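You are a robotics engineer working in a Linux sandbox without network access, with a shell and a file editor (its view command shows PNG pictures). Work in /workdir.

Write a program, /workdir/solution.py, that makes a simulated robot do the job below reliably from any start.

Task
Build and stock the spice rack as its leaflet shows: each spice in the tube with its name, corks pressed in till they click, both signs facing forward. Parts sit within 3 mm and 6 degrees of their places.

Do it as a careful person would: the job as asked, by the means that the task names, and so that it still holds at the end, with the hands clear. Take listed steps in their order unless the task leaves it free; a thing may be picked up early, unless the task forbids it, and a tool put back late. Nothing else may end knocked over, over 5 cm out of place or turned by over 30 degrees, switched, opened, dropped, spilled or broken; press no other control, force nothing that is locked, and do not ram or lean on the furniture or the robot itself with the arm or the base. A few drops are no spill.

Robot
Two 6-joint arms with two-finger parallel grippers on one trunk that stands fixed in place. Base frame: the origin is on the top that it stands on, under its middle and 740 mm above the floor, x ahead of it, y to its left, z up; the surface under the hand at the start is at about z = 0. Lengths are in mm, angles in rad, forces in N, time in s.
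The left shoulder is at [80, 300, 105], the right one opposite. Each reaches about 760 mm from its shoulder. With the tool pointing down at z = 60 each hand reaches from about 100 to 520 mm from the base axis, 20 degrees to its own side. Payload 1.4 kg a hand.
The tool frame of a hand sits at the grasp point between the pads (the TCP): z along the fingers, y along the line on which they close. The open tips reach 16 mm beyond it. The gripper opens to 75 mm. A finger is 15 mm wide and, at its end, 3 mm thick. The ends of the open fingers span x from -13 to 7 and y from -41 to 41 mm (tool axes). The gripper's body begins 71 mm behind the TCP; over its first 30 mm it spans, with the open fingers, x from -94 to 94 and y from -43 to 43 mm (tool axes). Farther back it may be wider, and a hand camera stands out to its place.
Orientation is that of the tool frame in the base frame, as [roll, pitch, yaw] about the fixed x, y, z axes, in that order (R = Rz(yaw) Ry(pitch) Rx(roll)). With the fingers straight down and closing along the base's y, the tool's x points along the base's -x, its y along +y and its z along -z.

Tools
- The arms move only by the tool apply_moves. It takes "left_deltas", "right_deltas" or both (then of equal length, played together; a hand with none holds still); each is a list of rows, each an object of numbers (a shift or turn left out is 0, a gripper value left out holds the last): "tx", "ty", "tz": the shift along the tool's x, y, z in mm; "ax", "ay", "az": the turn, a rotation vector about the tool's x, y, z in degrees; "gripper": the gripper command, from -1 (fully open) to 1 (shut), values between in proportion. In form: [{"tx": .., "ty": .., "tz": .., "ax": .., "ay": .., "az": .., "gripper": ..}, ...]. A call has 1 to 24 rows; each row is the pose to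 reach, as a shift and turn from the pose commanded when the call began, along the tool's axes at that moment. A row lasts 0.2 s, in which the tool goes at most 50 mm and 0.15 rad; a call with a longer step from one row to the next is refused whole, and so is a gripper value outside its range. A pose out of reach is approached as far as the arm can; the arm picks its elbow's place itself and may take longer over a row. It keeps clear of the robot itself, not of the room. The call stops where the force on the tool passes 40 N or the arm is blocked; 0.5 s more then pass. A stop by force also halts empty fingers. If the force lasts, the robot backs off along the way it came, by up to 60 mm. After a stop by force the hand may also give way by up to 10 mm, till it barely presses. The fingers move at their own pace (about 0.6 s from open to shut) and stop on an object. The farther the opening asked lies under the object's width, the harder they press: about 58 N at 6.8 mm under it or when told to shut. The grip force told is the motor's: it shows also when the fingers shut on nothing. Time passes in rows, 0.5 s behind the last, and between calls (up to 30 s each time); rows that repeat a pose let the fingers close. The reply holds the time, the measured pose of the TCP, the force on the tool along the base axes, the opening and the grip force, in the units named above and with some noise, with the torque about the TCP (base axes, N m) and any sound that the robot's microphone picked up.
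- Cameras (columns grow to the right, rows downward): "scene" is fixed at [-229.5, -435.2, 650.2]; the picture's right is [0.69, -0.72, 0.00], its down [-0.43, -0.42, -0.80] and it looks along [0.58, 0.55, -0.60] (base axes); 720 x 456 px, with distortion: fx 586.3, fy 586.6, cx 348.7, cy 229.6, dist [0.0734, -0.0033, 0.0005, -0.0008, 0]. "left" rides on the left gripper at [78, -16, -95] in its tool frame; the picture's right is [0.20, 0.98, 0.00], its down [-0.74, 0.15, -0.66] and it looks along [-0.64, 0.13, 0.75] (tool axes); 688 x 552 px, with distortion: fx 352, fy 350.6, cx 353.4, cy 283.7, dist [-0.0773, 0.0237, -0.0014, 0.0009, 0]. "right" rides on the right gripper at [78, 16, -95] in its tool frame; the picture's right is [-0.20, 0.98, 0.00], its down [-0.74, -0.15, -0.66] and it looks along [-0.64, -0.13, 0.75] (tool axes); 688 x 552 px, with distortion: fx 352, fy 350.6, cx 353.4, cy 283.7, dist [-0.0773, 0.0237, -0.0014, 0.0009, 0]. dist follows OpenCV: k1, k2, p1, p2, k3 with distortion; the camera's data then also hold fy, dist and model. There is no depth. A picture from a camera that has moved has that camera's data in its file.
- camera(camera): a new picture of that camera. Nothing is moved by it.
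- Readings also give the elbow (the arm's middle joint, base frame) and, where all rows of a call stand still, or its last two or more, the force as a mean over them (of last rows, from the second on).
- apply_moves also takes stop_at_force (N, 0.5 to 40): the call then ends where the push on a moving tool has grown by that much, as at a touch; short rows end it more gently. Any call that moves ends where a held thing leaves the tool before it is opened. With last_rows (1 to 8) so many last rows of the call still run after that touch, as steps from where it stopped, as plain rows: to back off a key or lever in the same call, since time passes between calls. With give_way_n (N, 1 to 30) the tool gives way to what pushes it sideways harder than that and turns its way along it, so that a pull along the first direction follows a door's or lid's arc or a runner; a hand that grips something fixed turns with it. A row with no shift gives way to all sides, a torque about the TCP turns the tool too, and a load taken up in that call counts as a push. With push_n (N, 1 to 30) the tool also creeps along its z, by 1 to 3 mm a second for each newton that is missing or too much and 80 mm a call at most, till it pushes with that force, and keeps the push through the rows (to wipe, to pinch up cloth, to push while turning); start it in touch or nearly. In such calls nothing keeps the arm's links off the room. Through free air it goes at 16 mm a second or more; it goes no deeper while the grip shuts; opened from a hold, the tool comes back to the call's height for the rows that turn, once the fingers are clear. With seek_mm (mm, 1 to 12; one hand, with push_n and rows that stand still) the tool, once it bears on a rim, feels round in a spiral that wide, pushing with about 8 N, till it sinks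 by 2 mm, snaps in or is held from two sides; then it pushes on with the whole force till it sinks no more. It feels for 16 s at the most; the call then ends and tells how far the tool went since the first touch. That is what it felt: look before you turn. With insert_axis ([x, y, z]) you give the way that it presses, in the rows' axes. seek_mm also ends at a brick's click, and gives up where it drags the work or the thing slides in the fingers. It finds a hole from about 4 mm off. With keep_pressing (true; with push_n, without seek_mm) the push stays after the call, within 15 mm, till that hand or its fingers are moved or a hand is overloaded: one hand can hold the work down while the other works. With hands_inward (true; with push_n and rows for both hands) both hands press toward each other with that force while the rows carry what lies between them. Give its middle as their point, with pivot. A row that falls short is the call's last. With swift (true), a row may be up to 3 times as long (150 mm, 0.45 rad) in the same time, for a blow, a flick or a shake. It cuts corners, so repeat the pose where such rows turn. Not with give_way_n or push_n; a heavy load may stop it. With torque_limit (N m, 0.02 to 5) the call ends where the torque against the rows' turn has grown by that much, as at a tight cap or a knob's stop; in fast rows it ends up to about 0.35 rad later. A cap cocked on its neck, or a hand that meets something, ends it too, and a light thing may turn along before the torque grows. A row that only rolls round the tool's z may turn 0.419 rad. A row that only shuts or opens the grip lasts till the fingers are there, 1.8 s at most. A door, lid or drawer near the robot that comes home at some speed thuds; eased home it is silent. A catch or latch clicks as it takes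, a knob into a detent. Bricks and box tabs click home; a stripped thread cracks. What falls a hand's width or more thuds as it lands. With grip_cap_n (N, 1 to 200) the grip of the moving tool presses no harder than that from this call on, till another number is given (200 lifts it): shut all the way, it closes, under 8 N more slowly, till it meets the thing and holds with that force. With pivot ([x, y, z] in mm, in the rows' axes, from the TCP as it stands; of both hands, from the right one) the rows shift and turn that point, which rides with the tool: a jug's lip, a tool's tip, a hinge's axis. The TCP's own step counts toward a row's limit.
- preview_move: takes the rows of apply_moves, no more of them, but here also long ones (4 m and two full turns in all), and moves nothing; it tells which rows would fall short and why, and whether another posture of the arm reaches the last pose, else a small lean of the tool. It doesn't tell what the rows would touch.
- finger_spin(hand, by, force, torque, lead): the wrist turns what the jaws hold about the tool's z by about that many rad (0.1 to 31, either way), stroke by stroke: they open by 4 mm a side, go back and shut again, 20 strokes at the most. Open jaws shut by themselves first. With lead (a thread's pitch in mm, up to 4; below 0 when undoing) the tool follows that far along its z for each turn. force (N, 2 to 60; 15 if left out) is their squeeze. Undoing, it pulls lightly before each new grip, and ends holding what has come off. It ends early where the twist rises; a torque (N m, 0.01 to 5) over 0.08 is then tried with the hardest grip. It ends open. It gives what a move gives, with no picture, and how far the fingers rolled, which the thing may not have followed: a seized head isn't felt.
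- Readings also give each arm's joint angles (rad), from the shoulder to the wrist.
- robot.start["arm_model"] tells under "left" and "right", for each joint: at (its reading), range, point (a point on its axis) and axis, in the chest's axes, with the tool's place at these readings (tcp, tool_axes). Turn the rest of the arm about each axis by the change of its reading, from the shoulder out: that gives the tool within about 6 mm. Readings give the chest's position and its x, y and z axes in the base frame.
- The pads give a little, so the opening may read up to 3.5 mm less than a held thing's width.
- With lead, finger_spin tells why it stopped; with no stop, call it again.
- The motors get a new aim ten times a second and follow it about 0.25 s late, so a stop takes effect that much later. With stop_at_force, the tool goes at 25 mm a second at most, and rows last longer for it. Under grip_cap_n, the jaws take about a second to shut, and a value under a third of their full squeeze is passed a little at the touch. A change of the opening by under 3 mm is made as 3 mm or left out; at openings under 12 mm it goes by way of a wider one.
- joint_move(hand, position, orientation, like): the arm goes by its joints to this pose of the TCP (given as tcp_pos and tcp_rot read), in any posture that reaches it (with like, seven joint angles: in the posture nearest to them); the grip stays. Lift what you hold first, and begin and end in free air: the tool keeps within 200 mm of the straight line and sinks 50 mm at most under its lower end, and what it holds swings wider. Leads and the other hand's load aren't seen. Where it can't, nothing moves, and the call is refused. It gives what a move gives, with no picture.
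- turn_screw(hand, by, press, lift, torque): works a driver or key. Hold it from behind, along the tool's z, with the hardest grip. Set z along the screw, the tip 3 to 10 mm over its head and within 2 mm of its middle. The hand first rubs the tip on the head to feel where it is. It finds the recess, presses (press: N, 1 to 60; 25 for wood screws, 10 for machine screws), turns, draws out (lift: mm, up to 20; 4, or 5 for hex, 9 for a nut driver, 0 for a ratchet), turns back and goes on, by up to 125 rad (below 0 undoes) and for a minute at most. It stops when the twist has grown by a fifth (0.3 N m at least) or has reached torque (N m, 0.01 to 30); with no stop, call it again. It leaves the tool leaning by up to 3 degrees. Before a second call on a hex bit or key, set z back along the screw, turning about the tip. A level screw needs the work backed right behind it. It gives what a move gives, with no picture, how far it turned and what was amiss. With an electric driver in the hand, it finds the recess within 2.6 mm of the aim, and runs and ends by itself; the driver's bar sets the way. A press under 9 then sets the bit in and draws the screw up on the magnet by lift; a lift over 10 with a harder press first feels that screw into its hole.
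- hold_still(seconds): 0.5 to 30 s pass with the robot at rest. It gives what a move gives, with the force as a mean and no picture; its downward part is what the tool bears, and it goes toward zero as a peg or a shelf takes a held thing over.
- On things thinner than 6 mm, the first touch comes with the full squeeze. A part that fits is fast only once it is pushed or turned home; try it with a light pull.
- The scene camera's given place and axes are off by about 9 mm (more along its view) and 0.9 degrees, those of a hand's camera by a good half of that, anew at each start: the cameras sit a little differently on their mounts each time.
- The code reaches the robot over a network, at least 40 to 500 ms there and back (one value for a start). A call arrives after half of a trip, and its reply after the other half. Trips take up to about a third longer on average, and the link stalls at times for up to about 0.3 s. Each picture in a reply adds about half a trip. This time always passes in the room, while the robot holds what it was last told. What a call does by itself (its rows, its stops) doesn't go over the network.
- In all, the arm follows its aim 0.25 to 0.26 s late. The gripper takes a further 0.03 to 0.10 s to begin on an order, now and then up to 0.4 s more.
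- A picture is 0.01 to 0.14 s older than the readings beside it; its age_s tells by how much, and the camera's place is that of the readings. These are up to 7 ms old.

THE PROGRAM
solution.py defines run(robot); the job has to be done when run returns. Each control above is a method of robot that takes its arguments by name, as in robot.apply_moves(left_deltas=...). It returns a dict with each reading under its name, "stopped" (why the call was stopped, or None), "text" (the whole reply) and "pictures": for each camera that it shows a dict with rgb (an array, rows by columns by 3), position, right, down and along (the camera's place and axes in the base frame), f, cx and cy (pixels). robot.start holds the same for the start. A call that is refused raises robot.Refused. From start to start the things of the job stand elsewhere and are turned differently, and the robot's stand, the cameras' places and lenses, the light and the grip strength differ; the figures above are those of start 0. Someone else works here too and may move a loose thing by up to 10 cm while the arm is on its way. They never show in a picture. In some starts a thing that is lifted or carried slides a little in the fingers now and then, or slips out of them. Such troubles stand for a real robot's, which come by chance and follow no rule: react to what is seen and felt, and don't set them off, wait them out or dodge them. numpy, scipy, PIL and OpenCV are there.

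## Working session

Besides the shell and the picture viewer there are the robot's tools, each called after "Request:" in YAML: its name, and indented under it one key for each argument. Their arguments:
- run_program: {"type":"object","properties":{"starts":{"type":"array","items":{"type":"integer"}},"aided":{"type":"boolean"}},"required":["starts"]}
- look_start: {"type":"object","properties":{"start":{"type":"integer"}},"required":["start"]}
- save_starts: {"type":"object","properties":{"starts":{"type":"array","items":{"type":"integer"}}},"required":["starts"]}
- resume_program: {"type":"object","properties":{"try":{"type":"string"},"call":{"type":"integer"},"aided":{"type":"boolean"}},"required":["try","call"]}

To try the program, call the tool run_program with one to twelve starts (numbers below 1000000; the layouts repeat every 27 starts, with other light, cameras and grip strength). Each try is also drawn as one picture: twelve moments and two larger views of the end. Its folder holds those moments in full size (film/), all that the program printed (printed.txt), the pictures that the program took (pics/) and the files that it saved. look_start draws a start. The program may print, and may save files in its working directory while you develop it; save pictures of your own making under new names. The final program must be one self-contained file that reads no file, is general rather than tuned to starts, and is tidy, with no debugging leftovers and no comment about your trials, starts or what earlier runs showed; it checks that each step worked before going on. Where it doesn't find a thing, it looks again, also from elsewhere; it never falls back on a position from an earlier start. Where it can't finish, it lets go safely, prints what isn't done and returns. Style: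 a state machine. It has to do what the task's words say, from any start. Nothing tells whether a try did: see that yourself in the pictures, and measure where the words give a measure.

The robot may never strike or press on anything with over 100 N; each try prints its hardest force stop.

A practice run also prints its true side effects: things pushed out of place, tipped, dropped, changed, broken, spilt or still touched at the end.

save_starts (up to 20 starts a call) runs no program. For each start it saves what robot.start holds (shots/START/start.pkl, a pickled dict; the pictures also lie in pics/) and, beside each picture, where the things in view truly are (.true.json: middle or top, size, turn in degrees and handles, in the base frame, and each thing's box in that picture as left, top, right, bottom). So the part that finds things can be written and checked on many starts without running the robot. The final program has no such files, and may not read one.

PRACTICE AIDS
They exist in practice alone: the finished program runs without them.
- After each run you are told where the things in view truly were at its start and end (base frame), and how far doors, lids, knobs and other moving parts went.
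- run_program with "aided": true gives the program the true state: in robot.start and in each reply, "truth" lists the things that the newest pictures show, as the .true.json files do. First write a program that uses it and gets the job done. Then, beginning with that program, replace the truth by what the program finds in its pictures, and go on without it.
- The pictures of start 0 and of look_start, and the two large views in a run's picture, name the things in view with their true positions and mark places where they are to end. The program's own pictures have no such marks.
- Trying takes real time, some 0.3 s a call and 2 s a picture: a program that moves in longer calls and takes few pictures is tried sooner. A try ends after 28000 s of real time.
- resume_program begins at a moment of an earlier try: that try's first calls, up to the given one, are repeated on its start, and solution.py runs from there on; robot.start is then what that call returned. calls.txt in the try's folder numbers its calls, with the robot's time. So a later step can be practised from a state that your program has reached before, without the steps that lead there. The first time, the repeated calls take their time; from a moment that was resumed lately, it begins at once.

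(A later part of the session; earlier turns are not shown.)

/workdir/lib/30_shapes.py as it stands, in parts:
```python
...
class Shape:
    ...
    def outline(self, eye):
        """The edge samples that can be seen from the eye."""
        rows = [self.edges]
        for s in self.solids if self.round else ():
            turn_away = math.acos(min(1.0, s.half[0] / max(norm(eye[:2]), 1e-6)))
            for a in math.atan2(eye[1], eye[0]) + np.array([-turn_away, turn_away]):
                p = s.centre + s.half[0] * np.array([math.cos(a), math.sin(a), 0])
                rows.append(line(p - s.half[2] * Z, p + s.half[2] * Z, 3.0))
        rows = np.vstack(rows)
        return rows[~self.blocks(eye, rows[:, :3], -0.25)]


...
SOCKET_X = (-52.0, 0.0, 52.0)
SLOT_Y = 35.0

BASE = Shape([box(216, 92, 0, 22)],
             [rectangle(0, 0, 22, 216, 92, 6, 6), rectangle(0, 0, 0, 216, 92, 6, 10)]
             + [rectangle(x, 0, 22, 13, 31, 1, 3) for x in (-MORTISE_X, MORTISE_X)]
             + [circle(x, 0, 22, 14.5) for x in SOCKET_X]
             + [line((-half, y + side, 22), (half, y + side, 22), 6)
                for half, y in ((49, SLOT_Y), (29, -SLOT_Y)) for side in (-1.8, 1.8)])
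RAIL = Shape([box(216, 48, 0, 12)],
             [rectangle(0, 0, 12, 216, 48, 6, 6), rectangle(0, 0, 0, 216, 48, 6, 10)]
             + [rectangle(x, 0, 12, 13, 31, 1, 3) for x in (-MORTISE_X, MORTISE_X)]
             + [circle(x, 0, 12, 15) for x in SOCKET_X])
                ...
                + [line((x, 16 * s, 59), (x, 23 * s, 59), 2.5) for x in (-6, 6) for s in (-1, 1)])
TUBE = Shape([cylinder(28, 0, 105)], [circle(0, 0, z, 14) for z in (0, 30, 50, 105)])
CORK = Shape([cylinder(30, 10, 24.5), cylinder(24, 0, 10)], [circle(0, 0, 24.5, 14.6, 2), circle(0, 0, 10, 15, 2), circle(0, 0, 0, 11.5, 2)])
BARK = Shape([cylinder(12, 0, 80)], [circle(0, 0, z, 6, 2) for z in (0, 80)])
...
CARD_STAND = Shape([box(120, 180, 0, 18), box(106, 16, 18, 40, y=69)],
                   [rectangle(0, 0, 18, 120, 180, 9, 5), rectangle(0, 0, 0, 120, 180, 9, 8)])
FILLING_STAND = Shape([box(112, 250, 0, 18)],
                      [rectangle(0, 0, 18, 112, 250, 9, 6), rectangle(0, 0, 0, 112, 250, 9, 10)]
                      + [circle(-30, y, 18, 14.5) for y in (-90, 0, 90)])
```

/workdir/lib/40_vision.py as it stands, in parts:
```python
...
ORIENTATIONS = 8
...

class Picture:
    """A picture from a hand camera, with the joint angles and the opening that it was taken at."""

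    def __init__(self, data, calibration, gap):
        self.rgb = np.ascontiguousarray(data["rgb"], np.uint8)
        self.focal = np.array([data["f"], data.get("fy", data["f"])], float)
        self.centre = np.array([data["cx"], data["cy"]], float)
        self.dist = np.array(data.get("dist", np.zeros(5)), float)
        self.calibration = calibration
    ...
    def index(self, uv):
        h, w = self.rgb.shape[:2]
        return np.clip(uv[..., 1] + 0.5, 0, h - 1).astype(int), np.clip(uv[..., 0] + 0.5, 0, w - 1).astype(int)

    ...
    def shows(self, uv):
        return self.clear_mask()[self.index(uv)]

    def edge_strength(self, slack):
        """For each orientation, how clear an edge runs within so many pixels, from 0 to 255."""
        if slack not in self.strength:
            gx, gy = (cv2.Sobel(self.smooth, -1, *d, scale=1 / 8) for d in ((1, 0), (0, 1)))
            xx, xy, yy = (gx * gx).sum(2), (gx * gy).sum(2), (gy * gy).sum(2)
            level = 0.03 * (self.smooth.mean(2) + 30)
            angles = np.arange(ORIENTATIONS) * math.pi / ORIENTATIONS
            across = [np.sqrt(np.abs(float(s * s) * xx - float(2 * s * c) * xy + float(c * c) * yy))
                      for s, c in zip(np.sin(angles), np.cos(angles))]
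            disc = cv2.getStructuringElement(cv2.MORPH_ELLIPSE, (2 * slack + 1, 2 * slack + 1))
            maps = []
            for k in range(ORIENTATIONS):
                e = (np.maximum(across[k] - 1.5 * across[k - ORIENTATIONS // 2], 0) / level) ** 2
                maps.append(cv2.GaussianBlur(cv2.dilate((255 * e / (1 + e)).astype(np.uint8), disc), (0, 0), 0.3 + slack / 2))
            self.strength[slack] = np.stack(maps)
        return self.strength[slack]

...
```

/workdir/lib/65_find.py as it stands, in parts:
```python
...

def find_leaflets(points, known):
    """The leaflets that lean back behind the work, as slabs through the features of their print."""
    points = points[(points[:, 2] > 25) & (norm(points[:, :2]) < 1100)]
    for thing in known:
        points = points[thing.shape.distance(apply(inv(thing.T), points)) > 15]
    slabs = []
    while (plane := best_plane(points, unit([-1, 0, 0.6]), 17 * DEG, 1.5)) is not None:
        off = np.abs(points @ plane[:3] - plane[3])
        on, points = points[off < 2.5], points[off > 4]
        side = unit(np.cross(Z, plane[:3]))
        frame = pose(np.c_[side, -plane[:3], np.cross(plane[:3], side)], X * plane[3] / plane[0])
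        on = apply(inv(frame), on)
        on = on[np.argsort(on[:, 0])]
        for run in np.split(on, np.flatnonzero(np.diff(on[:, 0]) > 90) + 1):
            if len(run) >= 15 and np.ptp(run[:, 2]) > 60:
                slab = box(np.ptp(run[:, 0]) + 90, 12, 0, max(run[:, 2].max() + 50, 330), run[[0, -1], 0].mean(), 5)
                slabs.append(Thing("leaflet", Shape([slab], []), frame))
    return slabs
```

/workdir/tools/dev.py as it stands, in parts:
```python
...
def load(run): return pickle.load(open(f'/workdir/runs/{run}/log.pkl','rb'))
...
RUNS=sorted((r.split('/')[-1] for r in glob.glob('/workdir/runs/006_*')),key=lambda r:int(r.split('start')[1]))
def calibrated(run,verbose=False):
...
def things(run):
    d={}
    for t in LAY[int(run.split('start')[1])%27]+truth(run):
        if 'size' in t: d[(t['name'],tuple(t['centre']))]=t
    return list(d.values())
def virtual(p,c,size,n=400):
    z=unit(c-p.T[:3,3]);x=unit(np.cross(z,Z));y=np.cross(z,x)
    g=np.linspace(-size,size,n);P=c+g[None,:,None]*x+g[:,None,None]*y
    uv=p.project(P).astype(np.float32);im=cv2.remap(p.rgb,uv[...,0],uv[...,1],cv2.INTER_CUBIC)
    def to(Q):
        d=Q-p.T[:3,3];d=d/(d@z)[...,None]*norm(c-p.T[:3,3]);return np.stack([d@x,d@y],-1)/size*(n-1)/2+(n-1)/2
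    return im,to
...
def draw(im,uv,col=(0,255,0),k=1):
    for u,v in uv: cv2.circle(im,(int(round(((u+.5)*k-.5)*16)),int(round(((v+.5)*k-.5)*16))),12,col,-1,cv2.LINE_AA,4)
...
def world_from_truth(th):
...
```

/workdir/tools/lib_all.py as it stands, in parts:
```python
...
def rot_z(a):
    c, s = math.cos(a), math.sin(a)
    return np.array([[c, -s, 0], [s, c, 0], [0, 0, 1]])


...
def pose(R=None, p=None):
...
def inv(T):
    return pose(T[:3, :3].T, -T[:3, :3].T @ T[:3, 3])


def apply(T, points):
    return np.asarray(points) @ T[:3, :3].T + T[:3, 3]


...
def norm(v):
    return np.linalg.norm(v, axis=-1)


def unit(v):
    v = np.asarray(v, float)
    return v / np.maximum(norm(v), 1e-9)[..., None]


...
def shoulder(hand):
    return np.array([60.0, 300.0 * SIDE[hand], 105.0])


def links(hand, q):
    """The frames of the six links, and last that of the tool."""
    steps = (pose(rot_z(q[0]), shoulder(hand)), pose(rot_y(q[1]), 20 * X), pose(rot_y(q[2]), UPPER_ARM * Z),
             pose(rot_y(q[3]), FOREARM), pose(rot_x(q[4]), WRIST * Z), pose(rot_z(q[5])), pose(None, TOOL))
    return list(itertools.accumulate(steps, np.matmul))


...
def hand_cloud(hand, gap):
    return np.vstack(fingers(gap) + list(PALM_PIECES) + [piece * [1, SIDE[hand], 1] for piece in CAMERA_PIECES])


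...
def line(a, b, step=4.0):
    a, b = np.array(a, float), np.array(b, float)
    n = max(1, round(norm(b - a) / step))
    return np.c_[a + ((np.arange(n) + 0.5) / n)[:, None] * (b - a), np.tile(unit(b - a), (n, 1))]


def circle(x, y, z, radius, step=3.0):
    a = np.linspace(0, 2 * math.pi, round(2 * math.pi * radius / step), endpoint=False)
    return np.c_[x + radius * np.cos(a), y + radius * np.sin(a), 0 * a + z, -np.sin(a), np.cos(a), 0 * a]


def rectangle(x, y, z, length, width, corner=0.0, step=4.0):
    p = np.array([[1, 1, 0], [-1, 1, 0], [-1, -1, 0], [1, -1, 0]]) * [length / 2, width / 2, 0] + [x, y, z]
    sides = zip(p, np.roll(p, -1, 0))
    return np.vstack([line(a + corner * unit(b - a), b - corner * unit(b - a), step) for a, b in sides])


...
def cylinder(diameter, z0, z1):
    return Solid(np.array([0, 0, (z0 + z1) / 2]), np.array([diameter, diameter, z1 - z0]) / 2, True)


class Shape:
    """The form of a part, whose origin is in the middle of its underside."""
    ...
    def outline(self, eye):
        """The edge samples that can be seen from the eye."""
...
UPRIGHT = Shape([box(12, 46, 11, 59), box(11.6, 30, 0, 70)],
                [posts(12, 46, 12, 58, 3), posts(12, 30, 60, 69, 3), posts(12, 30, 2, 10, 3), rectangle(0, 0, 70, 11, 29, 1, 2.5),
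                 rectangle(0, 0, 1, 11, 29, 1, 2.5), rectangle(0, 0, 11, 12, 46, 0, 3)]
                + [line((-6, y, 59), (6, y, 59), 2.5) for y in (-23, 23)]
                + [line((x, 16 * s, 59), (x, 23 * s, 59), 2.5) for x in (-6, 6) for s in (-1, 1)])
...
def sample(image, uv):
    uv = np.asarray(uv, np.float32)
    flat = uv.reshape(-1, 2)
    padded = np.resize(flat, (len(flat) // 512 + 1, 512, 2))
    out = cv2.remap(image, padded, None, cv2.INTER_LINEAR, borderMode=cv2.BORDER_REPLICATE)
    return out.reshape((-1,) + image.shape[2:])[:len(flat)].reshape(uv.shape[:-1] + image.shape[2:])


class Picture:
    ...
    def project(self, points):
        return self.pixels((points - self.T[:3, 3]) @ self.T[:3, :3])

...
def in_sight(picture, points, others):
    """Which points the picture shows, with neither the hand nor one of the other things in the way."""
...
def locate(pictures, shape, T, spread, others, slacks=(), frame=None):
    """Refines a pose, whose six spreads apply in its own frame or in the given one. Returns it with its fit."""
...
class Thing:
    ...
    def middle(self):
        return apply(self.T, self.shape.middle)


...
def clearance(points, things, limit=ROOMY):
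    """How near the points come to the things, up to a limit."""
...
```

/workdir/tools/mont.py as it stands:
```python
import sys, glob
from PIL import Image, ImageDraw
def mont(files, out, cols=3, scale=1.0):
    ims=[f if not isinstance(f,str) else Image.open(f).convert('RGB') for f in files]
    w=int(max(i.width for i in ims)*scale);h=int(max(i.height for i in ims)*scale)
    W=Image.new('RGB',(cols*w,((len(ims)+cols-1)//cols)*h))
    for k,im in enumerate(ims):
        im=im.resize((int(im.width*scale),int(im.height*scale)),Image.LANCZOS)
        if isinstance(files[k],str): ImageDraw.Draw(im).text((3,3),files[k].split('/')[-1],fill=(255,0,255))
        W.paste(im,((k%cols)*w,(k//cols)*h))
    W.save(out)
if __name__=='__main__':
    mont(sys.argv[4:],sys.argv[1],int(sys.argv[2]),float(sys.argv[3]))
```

View /workdir/view/a.png

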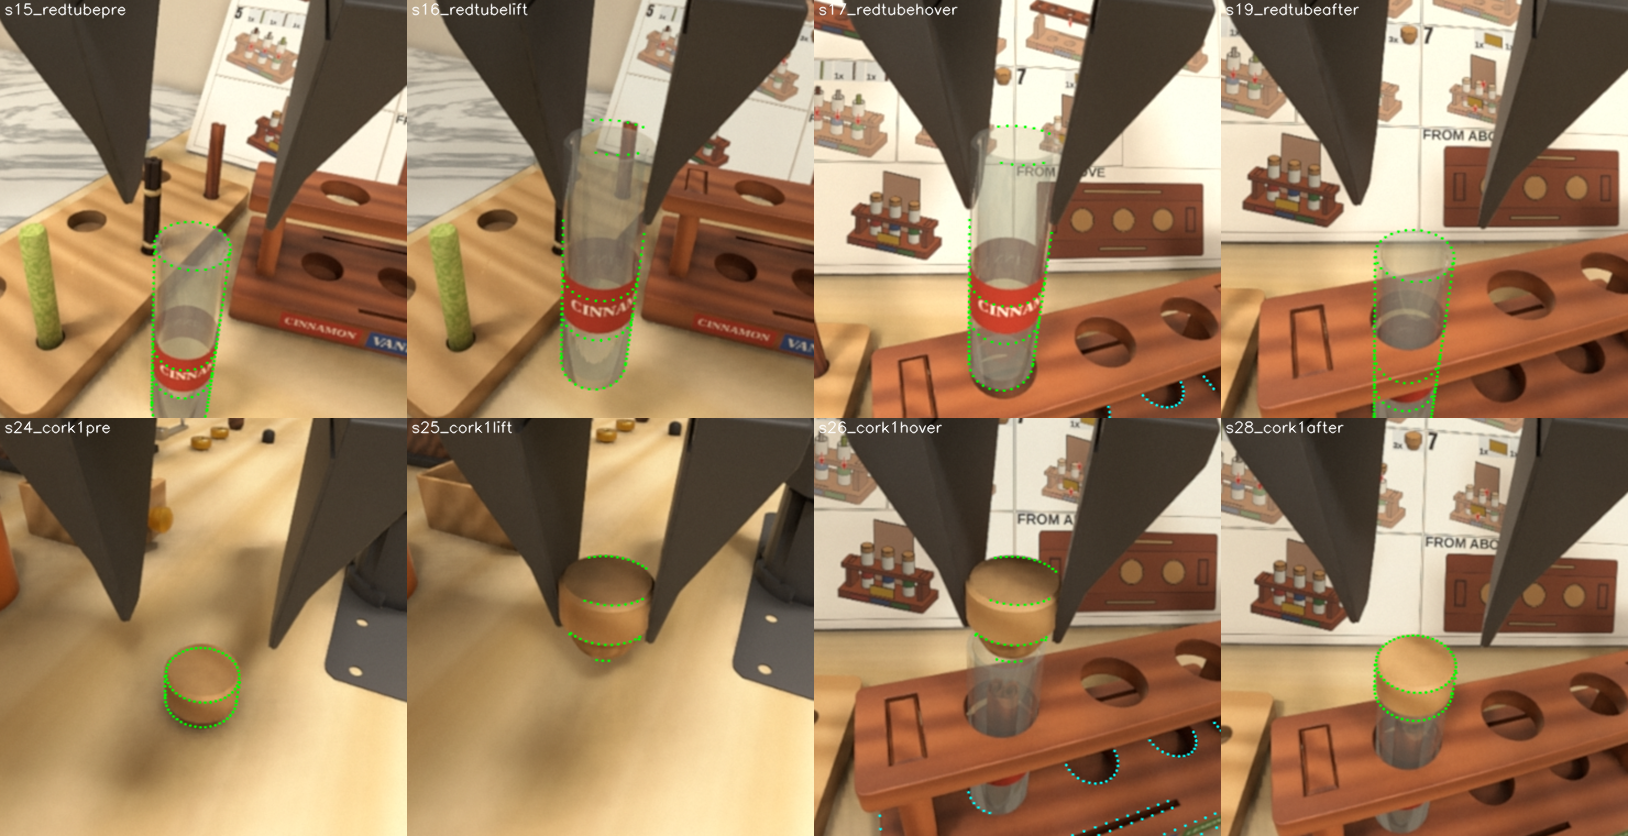

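```bash
cd /workdir && cat > tools/dims.py <<'E'
from dev import *
def lathe(p,T,rs,zs):
    # edge strength of horizontal circles (r,z): front half
    eye=apply(inv(T),p.T[:3,3]);a0=math.atan2(eye[1],eye[0]);out=np.zeros((len(zs),len(rs)))
    a=a0+np.linspace(-1.2,1.2,25);u=np.c_[np.cos(a),np.sin(a),0*a]
    P=rs[None,:,None,None]*u+zs[:,None,None,None]*Z
    uv=p.project(apply(T,P));uv2=p.project(apply(T,P+0.1*np.cross(Z,u)));t=unit(uv2-uv);n=t[...,::-1]*[1,-1]
    g=norm(sample(p.smooth,uv+.5*n)-sample(p.smooth,uv-.5*n));return np.sqrt(g).mean(-1)
acc={'tube':[],'cork':[]};side=[]
for run in RUNS:
    cal,b=calibrated(run);base,parts,st=world_from_truth(things(run))
    for q in parts:
        if q.T is None or not q.name[:4]=='cork' and 'tube' not in q.name: continue
        oth=[t for t in parts+st+[base] if t is not q and t.T is not None]
        V=[p for p in b.pictures if in_sight(p,apply(q.T,q.shape.cloud),oth).mean()>.95]
        if len(V)<4: continue
        T,f=locate(V,q.shape,q.T,np.array([3,3,0,0,0,0]),oth,(6,3))
        if 'tube' in q.name:
            acc['tube']+= [lathe(p,T,np.array([14.]),np.arange(-5,112,.5))[:,0] for p in V if norm(p.T[:3,3]-T[:3,3])<450]
        for p in V:
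            d=p.T[:3,3]-q.middle();side.append((q.name[:4]=='cork',math.degrees(math.asin(d[2]/norm(d))),norm(d),p,T,q))
m=np.mean(acc['tube'],0);zs=np.arange(-5,112,.5);print([(z,round(v,2)) for i,(z,v) in enumerate(zip(zs,m)) if 0<i<len(m)-1 and v>m[i-1] and v>m[i+1] and v>np.median(m)*1.1])
ims=[]
for cork in (True,False):
  for _,el,d,p,T,q in sorted([s for s in side if s[0]==cork],key=lambda s:s[1]*(8 if cork else 5)+s[2])[:5]:
    c=apply(T,[0,0,12.5 if cork else 25]);im,to=virtual(p,c,24 if cork else 42,300);e=q.shape.outline(apply(inv(T),p.T[:3,3]));im2=im.copy();draw(im2,to(apply(T,e[:,:3])));cv2.putText(im,'%d %d'%(el,d),(3,14),0,.5,(255,255,255));ims.append(np.vstack([im,im2]) if cork else im2)
cv2.imwrite('view/a.png',np.vstack([np.hstack(ims[:5]),np.hstack(ims[5:])])[...,::-1])
E
tools/py tools/dims.py
```

```text
[(np.float64(2.0), np.float32(4.49)), (np.float64(36.5), np.float32(5.28)), (np.float64(44.5), np.float32(4.07)), (np.float64(50.0), np.float32(4.3)), (np.float64(58.0), np.float32(4.8))]
```

View /workdir/view/a.png

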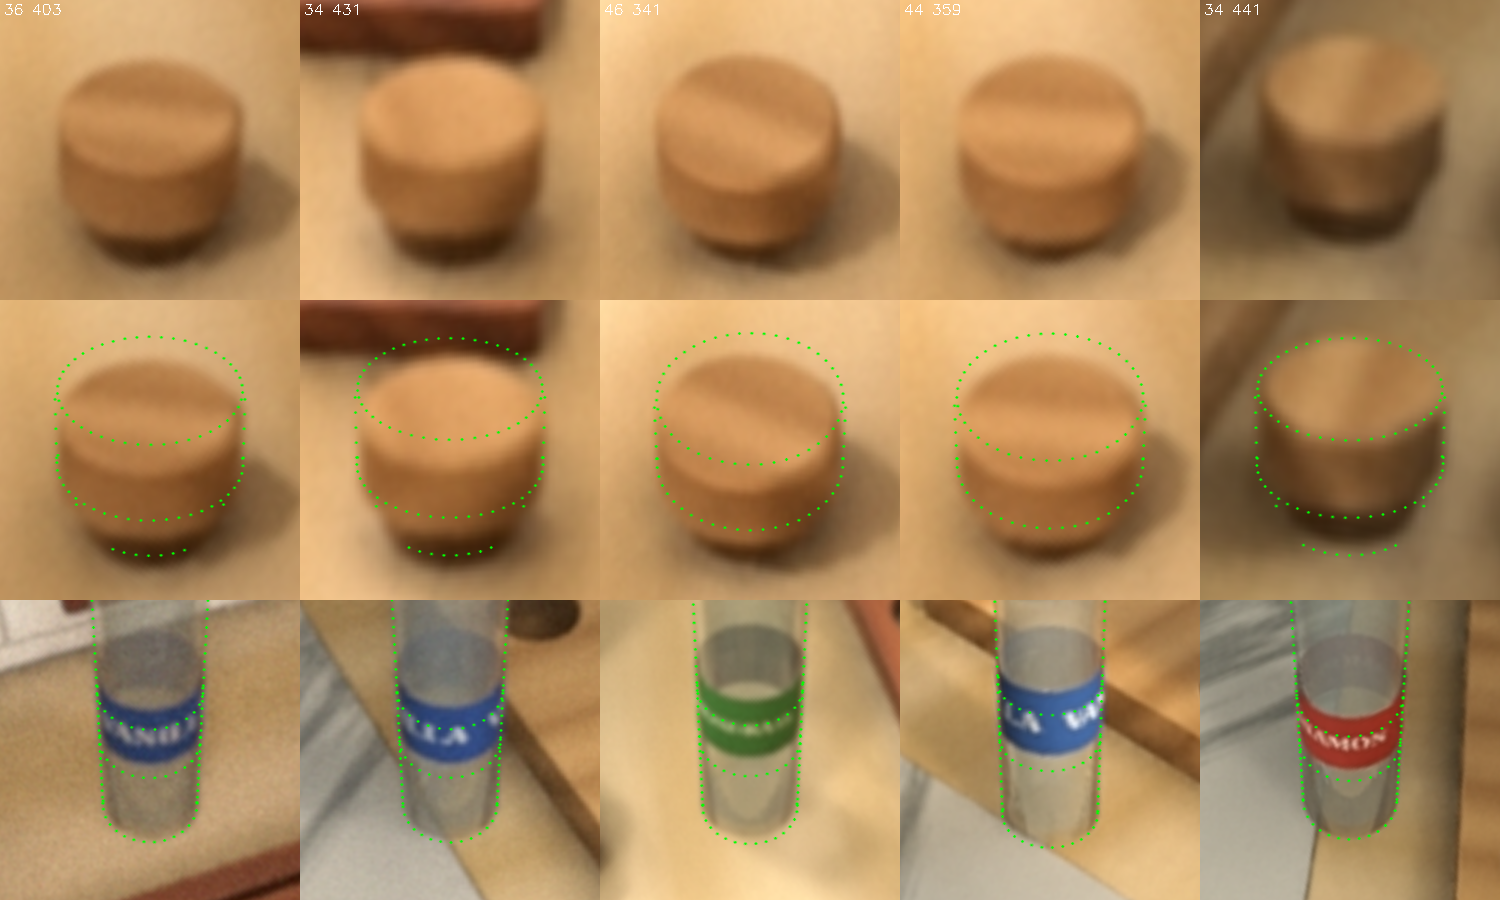

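```bash
cd /workdir && cat > tools/dims.py <<'E'
from dev import *
def lathe(p,T,rs,zs,a_):
    eye=apply(inv(T),p.T[:3,3]);a0=math.atan2(eye[1],eye[0])
    a=a0+a_;u=np.c_[np.cos(a),np.sin(a),0*a]
    P=rs[None,:,None,None]*u+zs[:,None,None,None]*Z
    uv=p.project(apply(T,P));uv2=p.project(apply(T,P+0.1*np.cross(Z,u)));t=unit(uv2-uv);n=t[...,::-1]*[1,-1]
    g=norm(sample(p.smooth,uv+.5*n)-sample(p.smooth,uv-.5*n));return np.sqrt(g).mean(-1)
TOP=Shape([cylinder(30,12,25)],[circle(0,0,24.6,14.3,2)])
rs=np.arange(7,17.1,.25);zs=np.arange(-3,29,.25);A=[];B=[];off=[]
for run in RUNS:
    cal,b=calibrated(run);base,parts,st=world_from_truth(things(run))
    for q in parts:
        if q.T is None or not q.name[:4]=='cork': continue
        oth=[t for t in parts+st+[base] if t is not q and t.T is not None]
        V=[p for p in b.pictures if in_sight(p,apply(q.T,q.shape.cloud),oth).mean()>.95 and norm(p.T[:3,3]-q.T[:3,3])<420]
        if len(V)<4: continue
        T,f=locate(V,TOP,q.T,np.array([4,4,0,0,0,0]),oth,(6,4,3,2));off.append([*(T-q.T)[:2,3],f.support])
        if f.support>.6:
            A+=[lathe(p,T,rs,zs,np.linspace(-1.0,1.0,21)) for p in V];B+=[lathe(p,T,rs,zs,math.pi+np.linspace(-1.3,1.3,21)) for p in V]
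print(np.array(off).T)
ims=[]
for M in (A,B):
    m=np.mean(M,0);pk=(m==ndimage.maximum_filter(m,9));print([(rs[j],zs[i],round(float(m[i,j]),2)) for i,j in zip(*np.nonzero(pk)) if m[i,j]>np.median(m)])
    ims.append(cv2.resize(cv2.applyColorMap(cv2.normalize(m[::-1],None,0,255,cv2.NORM_MINMAX).astype(np.uint8),cv2.COLORMAP_JET),None,fx=4,fy=4))
# close-ups
L=load('010_start2');pics=[r['pictures']['left']['rgb'] for n,k,r in L if n=='camera' and 'left' in r['pictures']]
L=load('010_start13');pics2=[r['pictures']['left']['rgb'] for n,k,r in L if n=='camera' and 'left' in r['pictures']]
for im in (pics[25],pics2[-1],pics2[-4]): ims.append(cv2.resize(np.ascontiguousarray(im[205:333,290:400][::-1,::-1,::-1]),None,fx=4,fy=4,interpolation=cv2.INTER_CUBIC))
cv2.imwrite('view/a.png',np.hstack(ims))
E
tools/py tools/dims.py
```

```text
[[ 0.51  2.09  0.43  0.78 -0.28 -0.65 -0.37  0.6  -0.73  0.03 -0.15 -0.53 -0.91 -1.06 -1.22  0.97 -2.19 -0.63  0.13  0.77 -2.03 -0.97 -1.01 -0.82 -0.77  0.17]
 [-1.41 -0.4  -0.95  0.72  0.55  2.04  0.67  0.67  1.46 -0.95  0.7   0.9   0.34  0.88 -0.33  0.54  0.74  0.46  1.01  1.26  2.14  0.1   0.41  0.45  0.71  2.83]
 [ 0.74  0.71  0.6   0.69  0.67  0.57  0.61  0.75  0.7   0.59  0.67  0.65  0.73  0.61  0.57  0.59  0.69  0.61  0.75  0.55  0.7   0.8   0.7   0.78  0.83  0.66]]
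[(np.float64(12.5), np.float64(-1.0), 3.47), (np.float64(10.75), np.float64(2.0), 3.67), (np.float64(16.5), np.float64(7.5), 3.36), (np.float64(14.5), np.float64(11.75), 3.5), (np.float64(13.5), np.float64(23.75), 4.49)]
[(np.float64(7.0), np.float64(-3.0), 1.86), (np.float64(17.0), np.float64(1.5), 2.18), (np.float64(15.0), np.float64(24.5), 3.44)]
```

View /workdir/view/a.png

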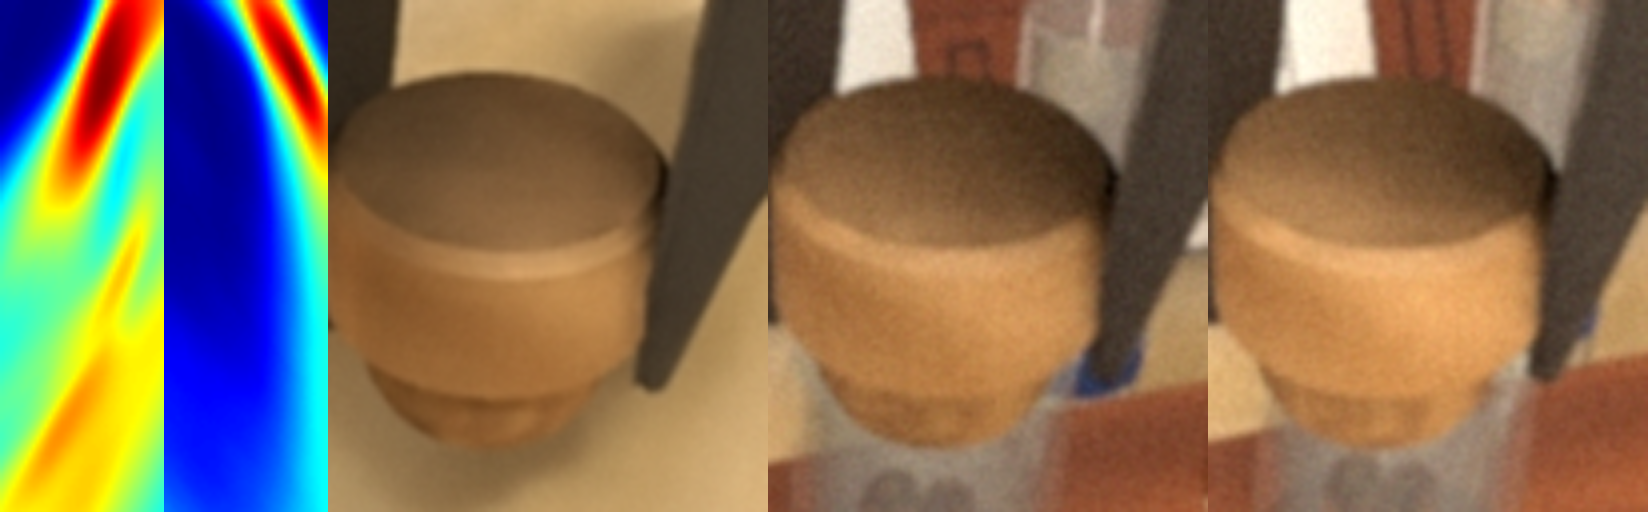

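```bash
cd /workdir && tools/py - <<'E'
from dev import *
import re,collections
R=pickle.load(open('runs/010_start23/rec.pkl','rb'))
print(collections.Counter(re.sub(r'[-0-9.]+','#',t)[:230] for q,t in R).most_common(8))
L=load('010_start23');print(L[-1][2]['left hand would fall short'],[r['left hand would fall short'] for n,k,r in L[2:] if r['left hand would fall short']][:3])
E
```

```text
[('every row is in reach', 142), ("left hand would fall short: row # (row #: the arm would meet the robot's body; short by # mm and # rad; no clear posture reaches the last pose from here; it does with the tool turned by [#, #, #] rad about the base axes)", 47), ("left hand would fall short: row #, # (row #: the arm would meet the robot's body; short by # mm and # rad; no clear posture reaches the last pose from here)", 24), ("left hand would fall short: row # (row #: the arm would meet the robot's body; short by # mm and # rad; no clear posture reaches the last pose from here)", 18), ("left hand would fall short: row #, # (row #: the arm would meet the robot's body; short by # mm and # rad; no clear posture reaches the last pose from here; it does with the tool turned by [#, #, #] rad about the base axes)", 15), ('left hand would fall short: row # (row #: joint # at its end (# is at the shoulder); short by # mm and # rad; another posture of the arm reaches the last pose)', 6), ("left hand would fall short: row #, #, # (row #: the arm would meet the robot's body; short by # mm and # rad; no clear posture reaches the last pose from here)", 3), ("left hand would fall short: row # (row #: the arm would meet the robot's body; short by # mm and # rad; another posture of the arm reaches the last pose)", 2)]Traceback (most recent call last):
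  File "<stdin>", line 5, in <module>
KeyError: 'left hand would fall short'
```

```bash
cd /workdir && cat > tools/selfc.py <<'E'
from dev import *
R=pickle.load(open('runs/010_start23/rec.pkl','rb'))
R=[(q,t) for q,t in R if 'every row' in t or "robot's body" in t];bad=np.array(["robot's body" in t for q,t in R])
h='left';S=shoulder(h)*[1,1,0]
def feats(q):
    F=links(h,q);P=apply(F[-1],hand_cloud(h,75));r=norm((P-S)[:,:2])
    a,b=F[1][:3,3],F[2][:3,3];t=np.clip((P-a)@(b-a)/264**2,0,1);d=norm(P-a-t[:,None]*(b-a))
    wr=np.linspace(F[3][:3,3],F[4][:3,3],3);tw=np.clip((wr-a)@(b-a)/264**2,0,1)
    post=norm((P-[-12,0,0])[:,:2]).min()
    return np.r_[r[P[:,2]<150].min() if (P[:,2]<150).any() else 300,d.min(),norm(wr-a-tw[:,None]*(b-a)).min(),post,norm(F[-1][:2,3]-S[:2]),F[-1][2,3],np.degrees(q)]
Fe=np.array([feats(q) for q,t in R])
for k,n in enumerate(['foot','upper','wrist','post','tcp r']): print(n,'ok',np.percentile(Fe[~bad,k],[0,2,10,50]),'bad',np.percentile(Fe[bad,k],[10,50,90,98,100]))
o=np.argsort(Fe[:,1]);print(''.join('X' if b else '.' for b in bad[o]));print(Fe[o,1][::12])
o=np.argsort(Fe[:,0]);print(''.join('X' if b else '.' for b in bad[o]));print(Fe[o,0][::12])
print(Fe[bad][np.argsort(-np.minimum(Fe[bad,0],Fe[bad,1]))[:8]].round(0));print(Fe[~bad][np.argsort(np.minimum(Fe[~bad,0],Fe[~bad,1]))[:8]].round(0))
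E
tools/py tools/selfc.py
```

```text
foot ok [ 26.94  45.53  61.97 106.87] bad [  5.26  36.29  75.44 135.08 171.03]
upper ok [18.39 32.49 47.61 81.49] bad [  3.79  26.87  60.99 120.84 148.9 ]
wrist ok [105.93 134.7  164.64 201.7 ] bad [114.75 151.09 187.5  232.29 243.66]
post ok [ 13.66  45.64  84.57 293.01] bad [ 88.28 227.89 334.65 379.07 396.52]
tcp r ok [ 98.56 108.4  127.58 184.92] bad [ 63.91 108.71 170.23 206.21 228.38]
XXXXXXXXXXXXXXXXXXXXXXXXXXXXXXXXXXXXXXXXXXX.XXXXXXXXXXXXXXXXXXXXXX.XXXXX.X.XXX.XXXXXXX.X.XXXXX.X.X.X....XX....XX....XX..X..X..XX..X.X..............X....X....X.....................X...................XX..............................X.X..........X......X..
[  1.59   3.97   7.31  15.15  20.71  28.12  32.36  37.8   44.36  48.54  54.73  61.95  67.51  71.8   76.89  83.88  89.13  94.48 103.47 115.07 129.3  154.48]
XXXXXXXXXXXXXXXXXXXXXXXXXXXXXXXXXXXXXXXXXX.XXXXXXXXXXXXXXXXXXXX.XXXXXXX.XXX.X.XXXXXXXXX...XX.XX....X.XX.XXXXX...XX.XXXX..XX....X.......X......X...................................X..X..................XX............X..............X...........X............
[  0.32   6.15  13.21  22.99  30.03  39.12  44.73  51.48  59.58  65.24  75.22  84.    89.56  94.55 101.58 110.33 114.67 126.38 141.55 154.43 170.87 201.14]
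[[ 171.  149.  234.    1.  215.   32. -107.   16.  113.   79.   10.  100.]
 [ 154.  133.  233.    4.  189.  109. -106.   -6.  114.   77.  -11.  -46.]
 [ 138.  122.  216.   22.  205.   80. -104.   -5.  126.   67.  -19.   60.]
 [ 125.  117.  211.   29.  168.   16.  -97.   12.  125.   74.   -3.  -94.]
 [ 125.   93.  244.   21.  228.   49. -123.    4.  119.   59.  -10.    2.]
 [ 109.   92.  206.  397.  141.   59.   83.   -3.  128.   72.    0.  -33.]
 [ 111.   84.  230.    8.  170.   16.  -96.   14.  122.   65.   -6.  -18.]
 [  86.   73.  178.  389.  129.   20.   61.   -6.  137.   68.  -10.  -85.]]
[[ 105.   18.  188.  303.  107.   97.   43.  -24.  131.   77.   14.   17.]
 [  27.   39.  171.  288.  119.  130.    6.  -67.  139.   68.    2.   33.]
 [ 111.   30.  201.  270.  134.  101.  -30.  -12.  127.   78.  -21.    0.]
 [ 112.   32.  202.  174.  117.   95.  -47.  -13.  126.   79.    7.   11.]
 [ 105.   33.  205.  346.  112.   79.   31.    8.  122.   85.   12.   22.]
 [ 124.   34.  202.  319.  133.  102.  101.  -22.  128.   75.   14.   19.]
 [  47.   40.  201.  340.  201.  104.   81.  -36.  138.   49.  -15.   15.]
 [  41.   46.  150.  144.  106.   97. -106.  -64.  144.   72.  -21.  -49.]]
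```

```bash
cd /workdir
python - <<'E'
s=open('lib/30_shapes.py').read()
s=s.replace('''TUBE = Shape([cylinder(28, 0, 105)], [circle(0, 0, z, 14) for z in (0, 30, 50, 105)])
CORK = Shape([cylinder(30, 10, 24.5), cylinder(24, 0, 10)], [circle(0, 0, 24.5, 14.6, 2), circle(0, 0, 10, 15, 2), circle(0, 0, 0, 11.5, 2)])''',
'''TUBE = Shape([cylinder(28, 1.5, 105), cylinder(24, 0, 1.5)],
             [circle(0, 0, z, 14.1, 1.5) for z in BAND] + [circle(0, 0, z, 14) for z in (1.5, 105)])
CORK = Shape([cylinder(30, 12, 24), cylinder(21, 0, 12), cylinder(27.5, 24, 25)],
             [circle(0, 0, 25, 14.1, 1.5), circle(0, 0, 12, 15, 2), circle(0, 0, 0, 9.8, 2)])''')
s=s.replace('''SLOT_Y = 35.0
''','''SLOT_Y = 35.0
BAND = (36.5, 58.3)
''')
s=s.replace('''        for s in self.solids if self.round else ():
            turn_away''','''        for s in self.solids[:1] if self.round else ():
            turn_away''')
s=s.replace('cylinder(21, 0, 12)','cylinder(19.6, 0, 12)')
open('lib/30_shapes.py','w').write(s)
s=open('lib/40_vision.py').read()
a=s.index('            gx, gy = (cv2.Sobel(self.smooth');b=s.index('        return self.strength[slack]')
s=s[:a]+'''            disc = cv2.getStructuringElement(cv2.MORPH_ELLIPSE, (2 * slack + 1, 2 * slack + 1))
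            self.strength[slack] = np.stack([cv2.GaussianBlur(cv2.dilate((255 * e).astype(np.uint8), disc), (0, 0), 0.3 + slack / 2)
                                             for e in edge_maps(self.smooth, 0.03)])
'''+s[b:]
s=s.replace('''class Picture:''','''def edge_maps(image, contrast):
    """For each orientation, how clear an edge runs through each pixel, from 0 to 1."""
    gx, gy = (cv2.Sobel(image, -1, *d, scale=1 / 8) for d in ((1, 0), (0, 1)))
    xx, xy, yy = (cv2.transform(a * b, np.ones((1, 3))) for a, b in ((gx, gx), (gx, gy), (gy, gy)))
    level = contrast * (cv2.transform(image, np.full((1, 3), 1 / 3)) + 30)
    angles = np.arange(ORIENTATIONS) * math.pi / ORIENTATIONS
    across = [np.sqrt(np.abs(float(s * s) * xx - float(2 * s * c) * xy + float(c * c) * yy))
              for s, c in zip(np.sin(angles), np.cos(angles))]
    e = np.stack([np.maximum(across[k] - 1.5 * across[k - ORIENTATIONS // 2], 0) / level for k in range(ORIENTATIONS)]) ** 2
    return e / (1 + e)


class Picture:''')
open('lib/40_vision.py','w').write(s)
s=open('lib/65_find.py').read()
s=s.replace('''def find_leaflets''','''CELL = 2.5


class Overview:
    """What a set of pictures shows of a patch of the table, in level layers."""

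    def __init__(self, pictures, low, high):
        self.pictures = pictures
        self.low = np.array(low, float)
        self.xy = np.stack(np.meshgrid(*(np.arange(a, b, CELL) for a, b in zip(low, high))), -1).astype(np.float32)
        self.soft = [cv2.GaussianBlur(p.rgb.astype(np.float32), (0, 0), 1.1) for p in pictures]
        self.layers = {}

    def views(self, z):
        """Each picture laid on the level at that height, with a weight for each cell."""
        coarse = np.dstack([self.xy, np.full(self.xy.shape[:2], z, np.float32)])
        for picture, soft in zip(self.pictures, self.soft):
            uv = picture.project(coarse).astype(np.float32)
            weight = picture.shows(uv) * np.clip(2.5 - norm(coarse - picture.T[:3, 3]) / 300, 0, 1)
            if weight.any():
                yield cv2.remap(soft, uv, None, cv2.INTER_LINEAR), cv2.erode(weight.astype(np.float32), None)

    def edges(self, z):
        """For each orientation, how well the pictures agree on an edge at that height."""
        if z not in self.layers:
            total, count = np.zeros((ORIENTATIONS, *self.xy.shape[:2]), np.float32), 0.5
            for image, weight in self.views(z):
                total += edge_maps(image, 0.05) * weight
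                count = count + weight
            self.layers[z] = total / count
        return self.layers[z]

    def matches(self, edges, turns, count):
        """The best places for level edge samples, as poses on the table."""
        edges = edges[np.abs(edges[:, 5]) < 0.4]
        edges = edges[::len(edges) // 150 + 1]
        reach = norm(edges[:, :2]).max()
        pad = int(reach / CELL) + 2
        heights = 3 * np.rint(edges[:, 2] / 3)
        layers = {z: np.pad(self.edges(z), ((0, 0), (pad, pad), (pad, pad))) for z in set(heights)}
        h, w = self.xy.shape[:2]
        best, best_angle = np.zeros((h, w), np.float32), np.zeros((h, w))
        for angle in np.arange(0, 2 * math.pi / turns, 1.4 * CELL / reach):
            cells = np.rint(edges[:, :3] @ rot_z(angle).T / CELL).astype(int) + pad
            ks = np.rint((np.arctan2(edges[:, 4], edges[:, 3]) + angle) * ORIENTATIONS / math.pi).astype(int) % ORIENTATIONS
            score = np.zeros((h, w), np.float32)
            for (i, j, _), k, z in zip(cells, ks, heights):
                score += layers[z][k, j:j + h, i:i + w]
            best_angle[score > best] = angle
            best = np.maximum(best, score)
        peaks = np.argwhere(best == ndimage.maximum_filter(best, 9))
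        peaks = peaks[np.argsort(-best[tuple(peaks.T)])[:count]]
        self.scores = best[tuple(peaks.T)] / len(edges)
        return [pose(rot_z(best_angle[j, i]), (*self.xy[j, i], 0)) for j, i in peaks]


def find_leaflets''')
open('lib/65_find.py','w').write(s)
E
cat > tools/det1.py <<'E'
from dev import *
for run in RUNS:
    cal,b=calibrated(run);base,parts,st=world_from_truth(things(run));t0=time.time()
    O=Overview(b.pictures,(40,-420),(680,800));o=run[4:]
    top=lambda s:s.outline(1e4*Z)
    for name,e,turns,tr,n in (('base',top(BASE),2,[base],3),('rail',top(RAIL),2,[parts[2]],3),('card',top(CARD_STAND),2,st[:1],4),('fill',top(FILLING_STAND),1,st[1:],3),
        ('cork',top(CORK),99,parts[9:12],16),('tube',TUBE.edges[(TUBE.edges[:,2]>30)&(TUBE.edges[:,2]<60)],99,parts[3:6],12)):
        M=O.matches(e,turns,n);o+=' |'+name+' ';known=[t for t in [base,parts[2]]+st if t.T is not None]
        for T,sc in zip(M,O.scores):
            hit=any(t.T is not None and norm((t.T-T)[:2,3])<7 for t in tr)
            if not hit and name in('cork','tube') and clearance(T[None,:3,3]+[0,0,5],known,30)<0: continue
            o+=('*' if hit else '')+'%d '%(100*sc)
    print(o,'%.0fs'%(time.time()-t0),[p.name for p in parts if p.T is None],flush=True)
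E
tools/py tools/det1.py
```

```text
start0 |base *75 48 46  |rail *74 45 43  |card 48 46 45 45  |fill *56 41 39  |cork *41 *36 35 *35 33 32  |tube *52 *48 *36 31 30 29 29 29 28  6s []
start1 |base *71 45 41  |rail *68 44 42  |card *45 45 45 45  |fill *58 40 39  |cork *38 37 36 *36 34 *34  |tube *56 *49 *45 30 28 28 28 28 27  4s []
start2 |base *74 46 44  |rail *72 44 43  |card *52 47 46 42  |fill *59 45 38  |cork *48 *43 35 *34 34 33 32  |tube *58 *57 *53 32 29 27 27 27 27  5s []
start3 |base *69 45 44  |rail *60 43 43  |card 43 43 *42 41  |fill *53 37 36  |cork 41 41 41 39 39 32 *32  |tube 57 *53 *51 31 31 29 29 29  4s []
start6 |base *73 45 44  |rail *69 47 42  |card *48 44 43 43  |fill *57 40 38  |cork 45 38 *35 35 35 *35  |tube *57 *42 *39 32 29 28 28 28 27  4s []
start9 |base *76 49 46  |rail *71 43 42  |card *52 45 44 43  |fill *58 41 39  |cork 41 37 *35 35 35 *33  |tube *60 *47 *44 33 31 31 30 30  4s []
start11 |base *75 48 47  |rail *72 48 43  |card *51 51 48 47  |fill *57 45 42  |cork *42 39 39 *37 35 *34  |tube *61 *51 *49 31 27 27 26 26  4s []
start13 |base *76 48 47  |rail *71 45 43  |card 53 50 *49 45  |fill *62 40 40  |cork *42 *38 37 34 *33 32  |tube *60 *58 *55 30 30 30 29 29 28 28  4s []
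start16 |base *73 49 47  |rail *50 45 37  |card *52 51 51 49  |fill *56 41 41  |cork 55 47 47 46 42 *41 41 *40  |tube *57 51 *44 36 31 31 30 30 30  4s []
start19 |base *78 48 46  |rail *74 47 47  |card *53 48 47 46  |fill *62 43 42  |cork 39 *39 37 34 33 *33  |tube *61 *56 *55 31 30 30 30 29 29 28 28  4s []
start21 |base *76 47 44  |rail *75 45 44  |card *54 45 44 42  |fill *57 41 39  |cork *41 37 36 *35 33  |tube *52 *51 *44 32 31 30 30 29 29 28  4s []
start23 |base *73 49 46  |rail *63 43 39  |card 51 48 44 44  |fill *58 41 39  |cork 49 *45 43 42 *41 39 35  |tube *59 *48 38 32 30 29 28 28 27 27  4s []
```

```bash
cd /workdir && python - <<'E'
s=open('lib/65_find.py').read()
s=s.replace('''            self.layers[z] = total / count
''','''            self.layers[z] = np.stack([e - cv2.GaussianBlur(e, (0, 0), 3) for e in total / count])
''')
open('lib/65_find.py','w').write(s)
s=open('tools/det1.py').read()
s=s.replace("('card',top(CARD_STAND),2,st[:1],4)","('card',CS,1,st[:1],3)").replace("for run in RUNS:","""def moved(e,x,y,z): return e+[x,y,z,0,0,0]
CS=np.vstack([CARD_STAND.outline(1e4*Z),moved(UPRIGHT.edges[UPRIGHT.edges[:,2]>58],28,-5,6),moved(UPRIGHT.edges[UPRIGHT.edges[:,2]>58],-28,-5,6),line((-50,69,175),(50,69,175)),line((-30,-72,41),(30,-72,41)),rectangle(0,69,40,106,16)])
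for run in RUNS:""").replace("o+=('*' if hit else '')+'%d '%(100*sc)","o+=('*' if hit else '')+'%d'%(100*sc)+('(%d,%d)'%tuple(T[:2,3]) if not hit and name in('tube','cork') and sc>.17 else '')+' '").replace("parts[9:12],16","parts[9:12],8").replace("parts[3:6],12","parts[3:6],6").replace("[p.name for p in parts if p.T is None]","[tuple(p.T[:2,3].astype(int).tolist()) for p in parts[3:6]+parts[9:12]] if run[9:] in ('3','16','23','6') else ''")
open('tools/det1.py','w').write(s)
E
tools/py tools/det1.py
```

```text
start0 |base *32 16 14  |rail *33 18 16  |card *11 8 7  |fill *28 20 18  |cork *23  |tube *34 *27 *18 14 13 11  8s 
start1 |base *32 14 13  |rail *30 17 14  |card *13 7 7  |fill *29 21 20  |cork *21  |tube *37 *30 *26 11 10  6s 
start2 |base *32 14 14  |rail *31 17 15  |card *17 8 8  |fill *29 22 19  |cork *25 *24  |tube *38 *35 *32 13 12  7s 
start3 |base *29 13 13  |rail *24 16 14  |card *8 7 7  |fill *24 17 16  |cork  |tube 37(307,677) *32 *31 14 12  7s [(307, 669), (122, 507), (178, 535), (236, 202), (218, 83), (521, 125)]
start6 |base *32 14 13  |rail *33 17 16  |card *12 7 7  |fill *29 18 18  |cork 22(442,-345)  |tube *37 *23 *23 12  7s [(92, 531), (338, 670), (78, 459), (234, 122), (122, 93), (102, 172)]
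start9 |base *32 15 13  |rail *31 14 13  |card 14 7 7  |fill *29 20 20  |cork 23(152,557)  |tube *41 *27 *26 14 13 12  6s 
start11 |base *32 14 13  |rail *32 17 14  |card *13 7 7  |fill *28 20 19  |cork *24  |tube *41 *29 *29 12  6s 
start13 |base *31 14 14  |rail *33 17 17  |card *12 8 7  |fill *33 20 20  |cork  |tube *39 *38 *34 13 13 12  6s 
start16 |base *31 15 14  |rail *22 14 11  |card *13 8 8  |fill *27 17 17  |cork 30(392,-295) 26(245,-340) 25(245,-277) *25  |tube *37 32(125,680) *28 17(380,-292) 15 15  6s [(214, 709), (120, 609), (125, 673), (174, 213), (116, 100), (132, 349)]
start19 |base *35 15 15  |rail *34 16 16  |card *13 8 7  |fill *32 20 19  |cork  |tube *38 *35 *33 14 13 13  6s 
start21 |base *35 16 14  |rail *37 18 17  |card *16 8 7  |fill *28 19 18  |cork *20  |tube *30 *29 *27 15 13 12  7s 
start23 |base *32 16 14  |rail *30 15 14  |card *13 8 8  |fill *29 20 19  |cork *27 26(140,552) 25(445,-345)  |tube *38 *31 22(110,505) 12 11 11  7s [(112, 498), (390, 658), (139, 549), (221, 215), (517, 109), (190, 367)]
```

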